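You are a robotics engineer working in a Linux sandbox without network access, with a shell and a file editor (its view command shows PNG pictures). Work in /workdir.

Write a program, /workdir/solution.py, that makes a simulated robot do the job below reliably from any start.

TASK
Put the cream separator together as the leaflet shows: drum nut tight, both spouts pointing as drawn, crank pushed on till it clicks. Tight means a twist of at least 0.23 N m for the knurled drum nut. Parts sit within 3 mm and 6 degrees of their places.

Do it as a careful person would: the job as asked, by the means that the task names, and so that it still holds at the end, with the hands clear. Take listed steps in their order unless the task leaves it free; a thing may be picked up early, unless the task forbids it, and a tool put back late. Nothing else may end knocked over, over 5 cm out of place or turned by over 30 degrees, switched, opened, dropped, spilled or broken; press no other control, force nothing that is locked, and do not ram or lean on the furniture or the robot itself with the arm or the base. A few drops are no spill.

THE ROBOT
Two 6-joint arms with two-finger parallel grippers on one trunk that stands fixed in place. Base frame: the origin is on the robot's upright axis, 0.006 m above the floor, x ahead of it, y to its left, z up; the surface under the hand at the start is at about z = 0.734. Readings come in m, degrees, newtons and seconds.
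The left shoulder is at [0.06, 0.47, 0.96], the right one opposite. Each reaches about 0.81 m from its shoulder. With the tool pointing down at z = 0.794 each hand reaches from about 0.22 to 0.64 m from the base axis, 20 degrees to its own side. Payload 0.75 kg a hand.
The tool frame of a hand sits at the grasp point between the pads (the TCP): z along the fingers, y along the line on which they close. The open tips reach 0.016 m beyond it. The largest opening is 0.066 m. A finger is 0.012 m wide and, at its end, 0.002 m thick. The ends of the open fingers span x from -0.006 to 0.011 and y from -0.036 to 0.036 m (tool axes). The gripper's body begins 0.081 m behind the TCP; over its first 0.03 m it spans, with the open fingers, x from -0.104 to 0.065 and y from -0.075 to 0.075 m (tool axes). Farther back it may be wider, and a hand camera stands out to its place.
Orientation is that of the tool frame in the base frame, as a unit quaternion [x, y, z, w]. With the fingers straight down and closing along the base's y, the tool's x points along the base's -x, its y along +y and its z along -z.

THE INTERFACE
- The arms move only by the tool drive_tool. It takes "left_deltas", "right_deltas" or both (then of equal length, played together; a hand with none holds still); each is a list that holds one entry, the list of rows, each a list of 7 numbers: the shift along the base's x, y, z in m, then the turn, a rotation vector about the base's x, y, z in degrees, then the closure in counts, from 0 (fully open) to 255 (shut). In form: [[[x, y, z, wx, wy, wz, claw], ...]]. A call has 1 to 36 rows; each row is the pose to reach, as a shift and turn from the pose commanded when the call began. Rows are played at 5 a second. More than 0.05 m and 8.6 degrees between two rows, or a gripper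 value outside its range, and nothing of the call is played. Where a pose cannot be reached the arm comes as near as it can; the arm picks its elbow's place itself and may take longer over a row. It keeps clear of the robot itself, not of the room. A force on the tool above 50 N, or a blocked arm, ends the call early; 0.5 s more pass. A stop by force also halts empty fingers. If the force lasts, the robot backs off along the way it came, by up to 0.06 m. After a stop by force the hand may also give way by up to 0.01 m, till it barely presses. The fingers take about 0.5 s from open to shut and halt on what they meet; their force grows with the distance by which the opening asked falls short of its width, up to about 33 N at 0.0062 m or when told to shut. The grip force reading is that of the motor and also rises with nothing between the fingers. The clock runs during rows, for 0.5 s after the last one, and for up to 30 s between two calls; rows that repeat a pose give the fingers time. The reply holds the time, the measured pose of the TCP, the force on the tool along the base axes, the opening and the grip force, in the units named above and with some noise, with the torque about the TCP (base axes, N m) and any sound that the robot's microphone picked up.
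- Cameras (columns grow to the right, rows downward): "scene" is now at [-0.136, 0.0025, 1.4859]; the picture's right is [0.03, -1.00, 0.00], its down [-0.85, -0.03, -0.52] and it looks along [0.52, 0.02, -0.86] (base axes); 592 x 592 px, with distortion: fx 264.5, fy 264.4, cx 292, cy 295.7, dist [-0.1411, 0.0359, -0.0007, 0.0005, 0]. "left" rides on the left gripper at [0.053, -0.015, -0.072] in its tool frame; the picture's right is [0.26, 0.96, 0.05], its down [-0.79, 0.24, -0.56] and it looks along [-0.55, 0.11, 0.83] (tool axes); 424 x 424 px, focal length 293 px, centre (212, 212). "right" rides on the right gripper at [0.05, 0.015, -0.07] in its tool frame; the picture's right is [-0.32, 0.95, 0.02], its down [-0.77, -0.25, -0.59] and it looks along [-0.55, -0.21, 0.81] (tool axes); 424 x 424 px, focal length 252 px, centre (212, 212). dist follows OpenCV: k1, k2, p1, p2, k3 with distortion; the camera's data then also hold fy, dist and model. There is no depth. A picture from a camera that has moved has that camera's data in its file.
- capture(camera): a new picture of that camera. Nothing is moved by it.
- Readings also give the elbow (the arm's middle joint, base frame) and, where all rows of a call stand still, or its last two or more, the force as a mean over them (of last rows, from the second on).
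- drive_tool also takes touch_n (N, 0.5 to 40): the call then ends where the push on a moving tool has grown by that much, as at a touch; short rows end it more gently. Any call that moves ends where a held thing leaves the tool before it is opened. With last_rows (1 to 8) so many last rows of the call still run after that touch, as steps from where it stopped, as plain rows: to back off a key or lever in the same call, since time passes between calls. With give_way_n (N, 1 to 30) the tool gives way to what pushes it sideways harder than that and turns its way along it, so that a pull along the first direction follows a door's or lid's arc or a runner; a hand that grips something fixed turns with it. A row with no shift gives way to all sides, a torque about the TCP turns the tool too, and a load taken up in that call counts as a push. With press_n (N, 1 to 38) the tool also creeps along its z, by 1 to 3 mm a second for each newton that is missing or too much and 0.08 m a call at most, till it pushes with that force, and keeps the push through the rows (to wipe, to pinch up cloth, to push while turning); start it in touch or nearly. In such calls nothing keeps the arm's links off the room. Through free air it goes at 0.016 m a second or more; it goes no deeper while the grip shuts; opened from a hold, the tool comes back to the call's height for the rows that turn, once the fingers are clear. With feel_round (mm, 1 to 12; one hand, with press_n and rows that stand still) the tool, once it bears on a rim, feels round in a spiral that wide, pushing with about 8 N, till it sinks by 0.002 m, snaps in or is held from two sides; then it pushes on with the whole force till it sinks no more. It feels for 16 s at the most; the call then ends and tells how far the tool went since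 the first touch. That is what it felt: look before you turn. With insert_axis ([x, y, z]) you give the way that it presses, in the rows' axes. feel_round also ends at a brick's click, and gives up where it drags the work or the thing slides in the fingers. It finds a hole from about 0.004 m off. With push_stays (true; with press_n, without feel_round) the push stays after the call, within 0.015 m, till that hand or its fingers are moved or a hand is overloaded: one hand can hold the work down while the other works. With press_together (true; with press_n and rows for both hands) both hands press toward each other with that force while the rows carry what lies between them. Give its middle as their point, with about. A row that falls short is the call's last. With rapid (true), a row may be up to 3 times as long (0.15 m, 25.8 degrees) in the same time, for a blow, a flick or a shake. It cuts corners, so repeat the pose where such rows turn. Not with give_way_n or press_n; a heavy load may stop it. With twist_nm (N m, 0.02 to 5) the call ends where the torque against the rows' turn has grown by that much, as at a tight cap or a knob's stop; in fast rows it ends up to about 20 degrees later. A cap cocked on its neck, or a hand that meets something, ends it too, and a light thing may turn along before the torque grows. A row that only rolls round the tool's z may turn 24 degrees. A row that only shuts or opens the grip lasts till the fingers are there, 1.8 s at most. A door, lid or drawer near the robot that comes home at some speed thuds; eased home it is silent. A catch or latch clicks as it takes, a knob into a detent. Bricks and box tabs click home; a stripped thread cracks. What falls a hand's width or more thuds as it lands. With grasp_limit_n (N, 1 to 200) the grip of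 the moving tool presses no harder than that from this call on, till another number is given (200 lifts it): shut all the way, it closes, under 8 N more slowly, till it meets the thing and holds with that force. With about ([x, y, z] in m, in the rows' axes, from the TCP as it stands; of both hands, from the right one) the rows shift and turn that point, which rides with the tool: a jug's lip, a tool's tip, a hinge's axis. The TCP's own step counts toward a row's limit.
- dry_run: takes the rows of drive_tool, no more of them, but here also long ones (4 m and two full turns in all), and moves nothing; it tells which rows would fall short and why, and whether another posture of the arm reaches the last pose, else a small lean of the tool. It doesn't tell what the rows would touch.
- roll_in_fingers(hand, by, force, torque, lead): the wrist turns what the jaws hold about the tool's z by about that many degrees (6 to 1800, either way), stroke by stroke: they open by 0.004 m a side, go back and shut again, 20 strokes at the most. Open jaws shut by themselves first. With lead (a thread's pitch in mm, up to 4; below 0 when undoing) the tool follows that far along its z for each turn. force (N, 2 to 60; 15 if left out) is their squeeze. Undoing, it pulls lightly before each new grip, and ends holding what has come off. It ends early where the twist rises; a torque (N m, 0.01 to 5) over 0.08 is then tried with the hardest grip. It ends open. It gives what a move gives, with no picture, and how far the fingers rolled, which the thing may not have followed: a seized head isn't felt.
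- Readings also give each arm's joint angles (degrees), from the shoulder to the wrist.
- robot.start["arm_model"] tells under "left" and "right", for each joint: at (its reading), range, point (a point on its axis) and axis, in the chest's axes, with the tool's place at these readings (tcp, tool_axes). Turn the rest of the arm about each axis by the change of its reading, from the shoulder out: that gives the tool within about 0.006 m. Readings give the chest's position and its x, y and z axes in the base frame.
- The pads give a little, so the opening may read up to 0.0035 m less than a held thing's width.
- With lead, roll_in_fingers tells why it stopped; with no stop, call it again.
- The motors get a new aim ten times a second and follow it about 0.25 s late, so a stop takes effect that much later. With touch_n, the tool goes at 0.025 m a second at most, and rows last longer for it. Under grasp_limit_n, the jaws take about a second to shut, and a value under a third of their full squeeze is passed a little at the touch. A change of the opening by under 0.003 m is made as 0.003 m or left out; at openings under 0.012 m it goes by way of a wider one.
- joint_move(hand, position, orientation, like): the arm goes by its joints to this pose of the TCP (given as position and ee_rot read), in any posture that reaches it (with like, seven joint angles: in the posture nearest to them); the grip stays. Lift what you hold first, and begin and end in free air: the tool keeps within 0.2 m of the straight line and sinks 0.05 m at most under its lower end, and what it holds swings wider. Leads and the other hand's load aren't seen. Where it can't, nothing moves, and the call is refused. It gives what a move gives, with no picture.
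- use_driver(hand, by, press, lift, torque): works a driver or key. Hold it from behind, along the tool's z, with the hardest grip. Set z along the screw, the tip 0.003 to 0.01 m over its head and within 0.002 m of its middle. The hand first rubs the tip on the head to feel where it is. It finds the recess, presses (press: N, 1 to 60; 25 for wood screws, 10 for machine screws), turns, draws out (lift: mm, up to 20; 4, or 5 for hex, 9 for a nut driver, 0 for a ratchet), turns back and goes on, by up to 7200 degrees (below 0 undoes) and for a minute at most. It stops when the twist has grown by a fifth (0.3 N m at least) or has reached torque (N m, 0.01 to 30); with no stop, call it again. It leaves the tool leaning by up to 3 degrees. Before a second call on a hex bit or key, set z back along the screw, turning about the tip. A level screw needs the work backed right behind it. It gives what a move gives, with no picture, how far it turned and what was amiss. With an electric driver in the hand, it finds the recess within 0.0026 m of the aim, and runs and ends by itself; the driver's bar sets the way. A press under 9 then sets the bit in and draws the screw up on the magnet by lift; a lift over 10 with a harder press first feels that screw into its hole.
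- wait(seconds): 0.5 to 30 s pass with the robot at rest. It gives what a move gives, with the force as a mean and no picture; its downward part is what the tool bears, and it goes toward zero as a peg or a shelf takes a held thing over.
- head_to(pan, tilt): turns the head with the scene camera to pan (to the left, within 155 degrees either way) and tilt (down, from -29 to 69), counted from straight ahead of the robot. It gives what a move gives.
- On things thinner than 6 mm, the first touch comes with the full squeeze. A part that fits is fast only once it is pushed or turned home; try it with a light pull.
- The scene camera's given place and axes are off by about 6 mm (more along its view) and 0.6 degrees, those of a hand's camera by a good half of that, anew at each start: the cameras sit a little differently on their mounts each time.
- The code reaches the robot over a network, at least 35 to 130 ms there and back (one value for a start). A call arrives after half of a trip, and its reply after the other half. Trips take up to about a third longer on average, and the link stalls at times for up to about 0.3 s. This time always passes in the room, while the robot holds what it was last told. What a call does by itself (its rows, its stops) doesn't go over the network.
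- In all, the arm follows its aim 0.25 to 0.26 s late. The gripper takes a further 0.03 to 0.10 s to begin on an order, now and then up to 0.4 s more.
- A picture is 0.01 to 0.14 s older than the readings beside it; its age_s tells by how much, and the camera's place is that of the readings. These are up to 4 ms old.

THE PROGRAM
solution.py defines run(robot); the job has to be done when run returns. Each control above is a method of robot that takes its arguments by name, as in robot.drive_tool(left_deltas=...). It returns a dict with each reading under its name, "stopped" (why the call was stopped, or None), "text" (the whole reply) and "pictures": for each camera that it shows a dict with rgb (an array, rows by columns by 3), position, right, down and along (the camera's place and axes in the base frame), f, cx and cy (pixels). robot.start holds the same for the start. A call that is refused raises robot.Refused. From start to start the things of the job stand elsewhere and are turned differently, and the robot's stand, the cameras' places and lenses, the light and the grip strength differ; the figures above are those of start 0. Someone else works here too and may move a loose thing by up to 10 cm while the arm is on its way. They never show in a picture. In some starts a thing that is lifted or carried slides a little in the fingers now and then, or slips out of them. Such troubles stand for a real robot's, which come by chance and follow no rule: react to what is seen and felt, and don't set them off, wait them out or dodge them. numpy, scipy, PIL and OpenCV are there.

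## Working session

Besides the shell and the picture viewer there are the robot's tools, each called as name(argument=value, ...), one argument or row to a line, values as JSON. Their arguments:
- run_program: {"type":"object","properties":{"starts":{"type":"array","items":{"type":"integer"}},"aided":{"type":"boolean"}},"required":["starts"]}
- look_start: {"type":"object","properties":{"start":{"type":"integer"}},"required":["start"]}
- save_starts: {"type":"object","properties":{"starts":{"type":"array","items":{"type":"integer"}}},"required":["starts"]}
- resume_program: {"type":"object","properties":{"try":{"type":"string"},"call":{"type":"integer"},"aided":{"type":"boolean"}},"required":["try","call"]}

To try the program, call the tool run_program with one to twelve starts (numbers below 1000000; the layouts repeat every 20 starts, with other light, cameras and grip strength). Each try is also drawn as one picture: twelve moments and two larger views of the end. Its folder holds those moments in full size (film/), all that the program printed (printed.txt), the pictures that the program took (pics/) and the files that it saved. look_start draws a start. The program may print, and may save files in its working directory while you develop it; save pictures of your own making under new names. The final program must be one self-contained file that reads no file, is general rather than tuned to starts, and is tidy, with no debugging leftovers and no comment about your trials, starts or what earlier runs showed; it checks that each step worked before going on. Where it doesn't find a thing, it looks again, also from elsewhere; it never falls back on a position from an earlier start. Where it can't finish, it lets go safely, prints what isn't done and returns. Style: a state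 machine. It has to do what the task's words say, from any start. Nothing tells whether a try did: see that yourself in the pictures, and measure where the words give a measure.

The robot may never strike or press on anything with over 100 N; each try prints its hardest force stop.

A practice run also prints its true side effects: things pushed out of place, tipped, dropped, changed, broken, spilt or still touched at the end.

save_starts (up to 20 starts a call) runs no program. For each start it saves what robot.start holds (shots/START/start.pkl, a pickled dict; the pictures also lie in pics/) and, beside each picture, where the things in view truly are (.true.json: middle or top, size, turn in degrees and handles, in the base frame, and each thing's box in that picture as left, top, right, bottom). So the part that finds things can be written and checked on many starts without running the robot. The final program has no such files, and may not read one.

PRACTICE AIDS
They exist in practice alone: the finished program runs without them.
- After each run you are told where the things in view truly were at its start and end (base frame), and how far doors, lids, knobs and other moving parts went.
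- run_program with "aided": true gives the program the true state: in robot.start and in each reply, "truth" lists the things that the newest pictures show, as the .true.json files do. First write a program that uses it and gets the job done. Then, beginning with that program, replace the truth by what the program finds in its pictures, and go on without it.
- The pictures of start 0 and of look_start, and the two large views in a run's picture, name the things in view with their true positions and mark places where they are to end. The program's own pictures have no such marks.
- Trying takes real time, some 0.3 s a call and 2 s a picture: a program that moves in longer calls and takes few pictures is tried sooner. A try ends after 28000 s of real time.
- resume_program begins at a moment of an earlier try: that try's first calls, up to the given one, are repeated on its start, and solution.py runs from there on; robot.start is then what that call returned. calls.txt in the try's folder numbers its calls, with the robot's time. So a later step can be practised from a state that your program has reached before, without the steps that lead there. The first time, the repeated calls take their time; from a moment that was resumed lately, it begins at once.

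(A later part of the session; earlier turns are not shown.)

resume_program(
  try="059_start333",
  call=848,
)

```text
start 333: the program ran to its end; ended at 1662 s after 5 calls; force stops 1, the hardest at 50 N; side effects: sep tank is still touched; picture: runs/060_start333/film.png
truly, at the start (base frame, m): rubber sealing ring middle [0.36, -0.204, 0.76], turned -48.0 degrees; disc carrier middle [0.361, 0.188, 0.78], turned 70.0 degrees; cone disc middle [0.337, 0.612, 0.78], turned 26.0 degrees; cone disc middle [0.322, 0.52, 0.78], turned -125.0 degrees; cone disc middle [0.306, 0.429, 0.78], turned 145.0 degrees; cone disc middle [0.29, 0.337, 0.78], turned 109.0 degrees; cone disc middle [0.429, 0.596, 0.78], turned 154.0 degrees; cone disc middle [0.413, 0.504, 0.78], turned -36.0 degrees; cone disc middle [0.397, 0.413, 0.78], turned 17.0 degrees; cone disc middle [0.382, 0.321, 0.78], turned 60.0 degrees; brass top disc middle [0.655, 0.078, 0.761], turned 96.0 degrees; drum cover middle [0.295, -0.123, 0.786], turned -76.0 degrees; white milk spout middle [0.554, -0.069, 0.782], turned 8.0 degrees; yellow cream spout middle [0.613, 0.319, 0.775], turned -9.0 degrees; float chamber middle [0.564, 0.497, 0.767], turned -102.0 degrees; red float middle [0.621, 0.664, 0.758], turned 169.0 degrees
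truly, at the end (base frame, m): white milk spout middle [0.49, 0.185, 0.907], turned -178.0 degrees; yellow cream spout middle [0.446, 0.139, 0.968], turned -90.0 degrees; float chamber middle [0.491, 0.14, 1.013], turned -166.0 degrees; red float middle [0.49, 0.141, 1.008], turned 110.0 degrees; milk tank middle [0.59, -0.026, 0.85], turned -119.0 degrees; white tap plug middle [0.377, 0.059, 0.808], turned 74.0 degrees; crank handle middle [0.417, -0.07, 0.758], turned 72.0 degrees; plug holder middle [0.377, 0.059, 0.764], turned -87.0 degrees; ring rest middle [0.359, -0.207, 0.751], turned -60.0 degrees
time_s: 1658.7
left_position: [0.5059, -0.075, 0.8996]
left_ee_rot: [0.46, 0.826, -0.153, 0.288]
left_force: [-17.0, 19.7, -4.5]
left_ft_torque: [-0.38, -0.05, 0.03]
left_opening: 0.0028
left_grasp_force: 32.6
left_joint angles: [49.4, 56.4, 0.0, 37.4, 6.4, 48.6, -11.6]
left_elbow: [0.244, 0.2549, 1.077]
right_position: [0.2588, -0.47, 1.1476]
right_ee_rot: [0.004, 1.0, -0.004, 0.004]
right_force: [-0.1, 0.3, 1.4]
right_ft_torque: [-0.04, 0.05, -0.01]
right_opening: 0.0658
right_grasp_force: 0.0
right_joint angles: [0.4, -27.8, 0.0, 99.5, -0.5, 107.9, 0.8]
right_elbow: [-0.0269, -0.471, 1.2529]
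left joints allow a turn about the tool's z of: [160.0, -180.0]
chest position: [0.0001, 0.0001, 0.96]
chest axes: [[1.0, 0.0, 0.0], [0.0, 1.0, 0.0], [0.0, 0.0, 1.0]]
head pan, tilt: [0.0, 47.9]
stops so far: 1, the hardest at 50 N
stopped in row 11 (left hand): the force on the tool passed its limit at 50 N (the readings are from after the stop); the commanded pose is now the measured one
time_s: 1662.0
left_position: [0.5059, -0.0751, 0.9]
left_ee_rot: [0.46, 0.826, -0.153, 0.288]
left_force: [-18.2, 21.6, -5.4]
left_mean force: [-18.04, 21.43, -5.28]
left_ft_torque: [-0.36, -0.08, 0.06]
left_opening: 0.0028
left_grasp_force: 32.5
left_joint angles: [49.4, 56.4, 0.0, 37.4, 6.4, 48.6, -11.6]
left_elbow: [0.244, 0.2549, 1.077]
right_position: [0.2588, -0.47, 1.1476]
right_ee_rot: [0.004, 1.0, -0.004, 0.004]
right_force: [-1.2, 0.0, 1.2]
right_mean force: [-0.2, 0.34, 0.45]
right_ft_torque: [-0.05, 0.03, -0.04]
right_opening: 0.0658
right_grasp_force: 0.0
right_joint angles: [0.4, -27.8, 0.0, 99.5, -0.5, 107.9, 0.8]
right_elbow: [-0.0269, -0.471, 1.2529]
chest position: [0.0001, 0.0001, 0.96]
chest axes: [[1.0, 0.0, -0.0001], [0.0, 1.0, 0.0], [0.0001, 0.0, 1.0]]
head pan, tilt: [10.1, 52.0]
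stops so far: 1, the hardest at 50 N
```

```bash
cd /workdir && cp old/final58.py solution.py && cmp solution.py runs/059_start336/solution.py && echo restored; ls -d runs/06*; ls runs/060*/pics | tail -5
```

```text
restored
runs/060_start333
907_scene.png
908_left.json
908_left.png
909_right.json
909_right.png
```

```bash
cd /workdir && python - <<'E'
import cv2,numpy as np
d='/workdir/runs/060_start333/pics/'
a=cv2.imread(d+'907_scene.png');a=cv2.resize(a[150:410,130:430],(900,780),interpolation=cv2.INTER_CUBIC)
b=cv2.resize(cv2.imread(d+'908_left.png')[::-1,::-1],(390,390));c=cv2.resize(cv2.imread(d+'909_right.png')[::-1,::-1],(390,390))
cv2.imwrite('/workdir/tmp/a.png',(255*(np.hstack([a,np.vstack([b,c])])/255.)**.75).astype(np.uint8))
E
sed -n 1,60p src/b_arm.py; grep -n "def sweep" -A22 src/b_arm.py; grep -n "def climb" -A20 src/f_plan.py; grep -n "def crowding" -A48 src/f_plan.py
```

```text
# ---------------------------------------------------------------- arms

class Stopped(Exception):
    """A move ended early, or a step did not work."""


WIDEST = 0.066
SIGHT = np.array([0, -0.1, 1])  # in a hand camera's frame: the middle of what the open fingers leave free
# Cross-sections of a finger in mm: along the tool's z, from and to along x, from and to outward of the pad.
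FINGER = np.array([(-81, -21, 21, 4, 26), (-60, -29, 29, 5, 26), (-47, -24, 30, 4, 25), (-35, -19, 21, 3, 22),
                   (0, -7, 14, 0, 7), (16, -6, 11.5, 0, 2)])


def finger_spheres():
    spheres = []
    for z in (15, 12.5, 9.5, 6, 2, -3, -9, -17, -27, -39, -53, -69):
        x0, x1, y0, y1 = (np.interp(z, FINGER[:, 0], column) for column in FINGER.T[1:])
        r = (y1 - y0) / 2
        spheres += [(x, y0 + r, z, r) for x in np.linspace(x0 + r, x1 - r, int((x1 - x0) / (r + 2)) + 1)]
    return np.array(spheres) * MM


FINGER_SPHERES = finger_spheres()
# The rail and its edges, the camera, the housing and the wrist.
GRIPPER_SPHERES = np.array([*product((-6.5, 6.5), range(-60, 61, 20), [-95.5], [15.5]),
                            *product((-16.5, 16.5), range(-70, 71, 20), (-86, -105), [6]),
                            (54, 17, -82, 15.5), (34, 8, -87, 9), (-80, 0, -116, 31), (-48, 0, -116, 25),
                            (0, 0, -125, 36), (0, 0, -150, 40), (0, 0, -175, 36)]) * MM


class Arm:
    """One arm: kinematics, its calibration, and moves that allow for sag and joint friction."""

    AXES = (Z, Y, Y, X, Y, X)
    # Likely size of the errors: shift and tilt of the base, joint offsets, shift and turn of the camera.
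    DOUBT = np.r_[[3 * MM] * 3, np.radians([0.2, 0.2, 0.9, 0.5, 0.5, 2, 2, 2]),
                  2.5 * MM, 2.5 * MM, 4 * MM, np.radians([0.3] * 3)]
    LIMITS = np.radians([(-168, -170, 16, -165, 14, -168), (168, -10, 160, 165, 122, 168)])
    SPARE = np.radians([5, 1.2, 9, 8, 3, 5])
    WEIGHTS = np.array([7.8, 7.8, 8.8])  # N: upper arm, forearm, hand
    GIVE = np.radians([0.3, 0.28, 0.17, 0.8, 0.33, 1.2])  # of each joint, per N m

    def __init__(self, robot, side):
        self.robot, self.side = robot, side
        self.sign = 1 if side == "left" else -1
        model = robot.start["arm_model"][side]
        chest = np.array(robot.start["chest position"])
        points = np.array([model["point"][1], model["point"][3], model["point"][5], model["tcp"]]) + chest
        self.shoulder = points[0]
        self.links = np.linalg.norm(np.diff(points, axis=0), axis=1)
        tool = Pose(points[3], Rotation.from_matrix(np.transpose(model["tool_axes"])).as_matrix())
        self.mount = tool.inv() @ camera_pose(robot.start["pictures"][side])
        self.errors = np.zeros(17)
        self.lag, self.lag_doubt = np.zeros((6, 2)), np.tile(np.diag(np.radians([0.3, 0.08]) ** 2), (6, 1, 1))
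        self.claw, self.load, self.hold = 0, None, Pose()
        self.read(robot.start)
        self.aim, self.adrift, self.sliding = self.q, True, np.zeros(6)

231:    def sweep(self, postures, pace=0.03):
232-        """Moves by the joints through a few postures, starting and ending gently."""
233-        path = []
234-        for a, b in zip([self.q, *postures], postures):
235-            share = np.linspace(0, 1, int(1.5 * self.way(a, b) / pace) + 2)[1:]
236-            path += [a + (b - a) * s * s * (3 - 2 * s) for s in share]
237-        self.follow(path)
238-
239-    def way(self, a, b):
240-        return float(np.linalg.norm((a - b) * [0.55, 0.5, 0.35, 0.2, 0.22, 0.2]))
241-
242-    def easiest(self, goal, onward):
243-        """The goal, or a pose that leans slightly from it and so spares the big joints a needless reversal."""
244-        q = self.joints(goal)
245-        needless = (self.joints(goal.shifted(onward * MM)) - q) * self.sliding > np.radians(-0.02)
246-        jacobian = self.jacobian(q, goal(self.hold.p) if self.load else goal.p) * np.repeat([1, 0.04], 3)[:, None]
247-        options = []
248-        for still in ([], [1], [2], [1, 2]):
249-            change, moving = np.zeros(6), np.setdiff1d(range(6), still)
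250-            change[still] = (self.q - q)[still]
251-            change[moving] = np.linalg.lstsq(jacobian[:, moving], -jacobian @ change, rcond=None)[0]
252-            reverses = needless & ((q + change - self.q) * self.sliding < -1e-6)
253-            options.append((np.linalg.norm(jacobian @ change) + reverses @ [0, 0.8, 0.4, 0, 0, 0] * MM, q + change))
315:    def climb(self, arm, q, wanted=2 * MARGIN):
316-        """Postures by which the hand gains room step by step, from q out into the open; None if it is shut in."""
317-        path, room = [q], self.clearance(arm, q)
318-        while room < wanted:
319-            tool = arm.tool(path[-1])
320-            steps = arm.joints(Pose(tool.p + STRIDES.p, STRIDES.R @ tool.R))
321-            liking = 0.2 * STRIDES.p[:, 2] - MM * arm.strain(steps)
322-            enough, merit, gained, step = MARGIN + 3 * MM * max(0, len(path) - 6), -1, -1, q
323-            for k in np.argsort(-liking):
324-                if enough + liking[k] <= merit:
325-                    break
326-                gap = self.clearance(arm, steps[k])
327-                if min(gap, enough) + liking[k] > merit:
328-                    merit, gained, step = min(gap, enough) + liking[k], gap, steps[k]
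329-            if gained < min(room - MM, 0.004) or len(path) > 24:
330-                return None
331-            path, room = path + [step], gained
332-        return path
333-
334-    def route(self, arm, goal, wanted=MARGIN):
335-        """Postures through which the arm gets to the goal without touching anything, or None."""
143:        def crowding(postures):
144-            return planner.crowding(arm, postures, gape(part, hold), things)
145-
146-        self.checks[end, k] += 1
147-        if self.checks[end, k] == 1:
148-            near, best = crowding(q[:2]), (np.inf, 2)
149-            for station, penalty in ((2, 0), (3, 0.3), (4, 0.7)):
150-                if penalty < best[0] and near + arm.strain(q[station]) < np.inf:
151-                    midway = 0.6 * q[0] + 0.4 * q[station]
152-                    best = min(best, (penalty + crowding([q[station]]) + crowding([midway]) / 2, station))
153-            self.costs[end, k] += near + best[0]
154-            self.choice[end, k] = best[1]
155-        elif not (planner.climb(arm.imagined(WIDEST), q[self.choice[end, k]])
156-                  and planner.climb(arm.imagined(girth(part, hold), part, hold.inv()), q[1])):
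157-            self.costs[end, k] = np.inf
158-
159-    def plans(self, goal):
160-        """Yields ever closer lower bounds of the cost of bringing the part from here to there, and at last the plan."""
161-        yield Plan(2 * self.base_cost)
162-        yield Plan(goal.costs.min() + self.base_cost)
163-        while True:
164-            total = goal.costs + (self.costs.min() if self.alike else self.costs.min(0))
165-            end, k = np.unravel_index(total.argmin(), total.shape)
166-            start, j = self.costs[:, k].argmin(), k
167-            if self.alike:
168-                start, j = np.unravel_index(self.costs.argmin(), self.costs.shape)
169-            yield Plan(total.min())
170-            berth, entry = min((goal, (end, k)), (self, (start, j)), key=lambda option: option[0].checks[option[1]])
171-            if berth.checks[entry] == 2:
172-                break
173-            berth.refine(*entry)
174-        place = goal.ends[end]._replace(pose=goal.ends[end].pose @ self.hold[k] @ self.hold[j].inv())
175-        yield Plan(total.min(), self.arm, self.hold[j], place, self.side(start, j))
176-
177-
178-def transfer(sources, goals, limit=np.inf):
179-    """The cheapest way for one hand to bring a part from its berths here to its berths there."""
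180-    for plan in merge(*(sources[way].plans(goals[way]) for way in goals), key=lambda plan: plan.cost):
181-        if plan.cost >= limit:
182-            return Plan(limit)
183-        if plan.arm:
184-            return plan
185-
186-
187-def effort(berths):
188-    """The cost of the best hold at these berths."""
189-    return transfer(berths, berths).cost / 2
190-
191-
--
212:    def crowding(self, arm, postures, opening, parts):
213-        """What it costs to come near things in these postures; infinite where something would be touched."""
214-        cost = 0.0
215-        for q in postures:
216-            centres, radii = arm.spheres(q, opening)
217-            gap = self.gaps(centres, radii, parts)
218-            if gap.min() < 0:
219-                return np.inf
220-            finger = np.arange(len(radii)) < 2 * len(FINGER_SPHERES)
221-            near = np.maximum(0, 1 - gap / np.where(finger, 0.006 + radii / 2, 0.024)) ** 2
222-            cost += near[finger].max() + 4 * near[~finger].max()
223-        return cost
224-
225-    def berths(self, part, ends):
226-        return {(k, arm): Berth(self, part, ends, arm, way) for k, way in enumerate(holds(part.kind, part.scale))
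227-                for arm in self.world.arms if way[0] < MAKESHIFT or not ends[0].entry}
228-
229-    def stroke(self, nut):
230-        """The hand that can turn the nut farthest at one go, and its holds from the first to the last, clockwise."""
231-        best = (0, None, [])
232-        for arm, (cost, hold, _) in product(self.world.arms, holds(nut.kind, nut.scale)):
233-            hold = hold[::10 // NOTCH]
234-            q, back = arm.joints(nut.pose @ hold), arm.joints(backed(nut.pose @ hold))
235-            strains = np.maximum(arm.strain(q), arm.strain(back))
236-            easy = strains < min(strains.min() + 1, 2.5)
237-            easy[easy] = [self.crowding(arm, [p], gape(nut, hold[0]), self.standing(nut)) < 2 for p in q[easy]]
238-            for first in np.flatnonzero(easy):
239-                run = [first]
240-                while len(run) < 19 and easy[run[-1] - 1] and abs(q[run[-1] - 1] - q[run[-1]]).max() < 0.5:
241-                    run.append(run[-1] - 1)
242-                merit = (len(run) - 1) / (1 + 3 * cost) - arm.strain(q[run]).mean()
243-                best = max(best, (merit, arm, [hold[k] for k in run]), key=lambda option: option[0])
244-        return best[1:]
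245-
246-    def fork(self, spout, seat):
247-        """The best way to get a seated spout's pipe between the fingers and swing it round to this seat."""
248-        best = Plan(np.inf)
249-        place = Pose(spout.solids[1].frame(Z * 45 * MM) * spout.scale)
250-        for arm, roll, lean, flip in product(self.world.arms, range(-30, 31, 15), range(20, 81, 15), (0, 180)):
251-            hold = place @ Pose(R=turn(X, roll) @ turn(Y, 180 + lean) @ turn(Z, flip)) @ Pose(-PADS)
252-            cost = abs(roll) / 30
253-            for pose in (spout.pose, seat.pose):
254-                q = np.array([arm.joints(pose @ hold), arm.joints(backed(pose @ hold))])
255-                cost += arm.strain(q).max() + self.crowding(arm, q, WIDEST, self.standing(spout) + [spout.at(pose)])
256-            best = min(best, Plan(cost, arm, hold, seat, -(spout.pose @ hold).axis), key=lambda plan: plan.cost)
257-        return best
258-
259-    def spots(self, part):
260-        """Poses in which the part would stand free on the table, the handiest first."""
```

View /workdir/tmp/a.png

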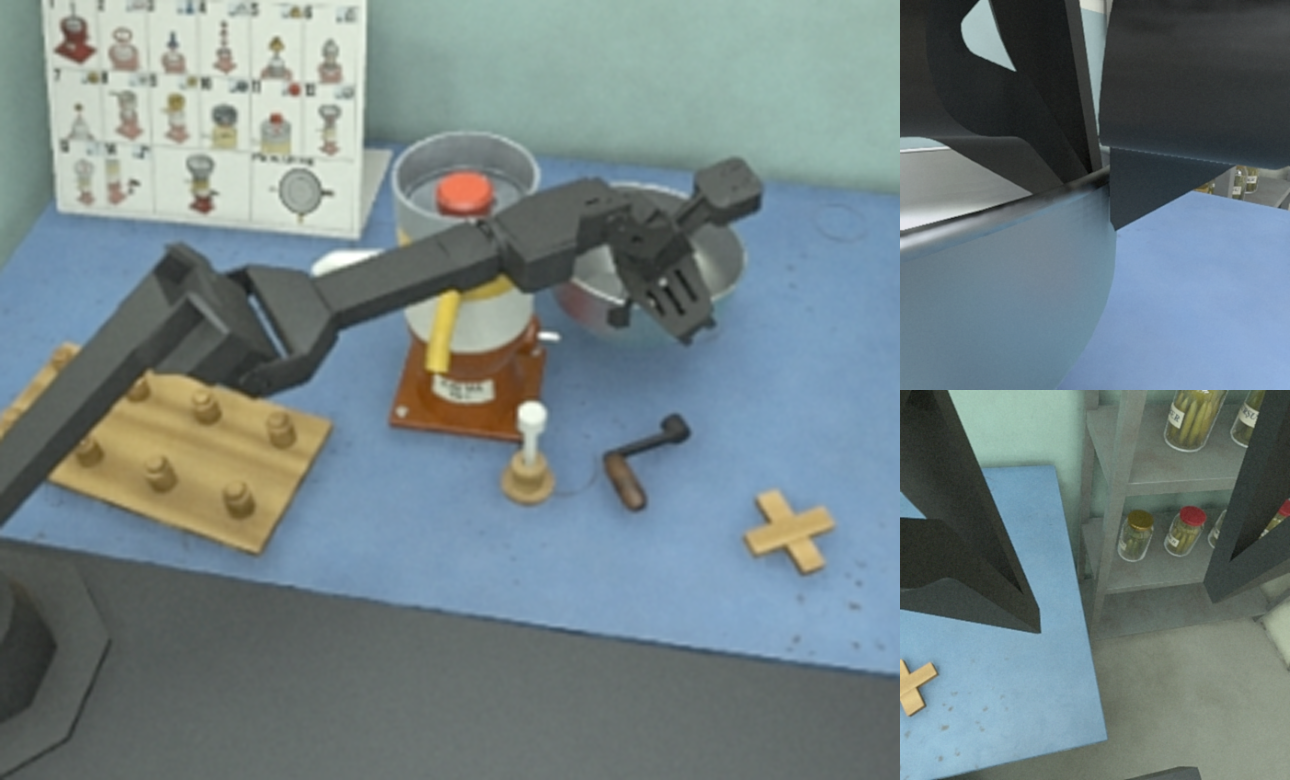

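```bash
cd /workdir && for d in runs/059_start*; do cmp solution.py $d/solution.py || echo DIFFERS $d; done; wc -l solution.py; tail -3 solution.py
```

```text
2312 solution.py
def run(robot):
    job = Job(robot)
    job.run(job.survey)
```

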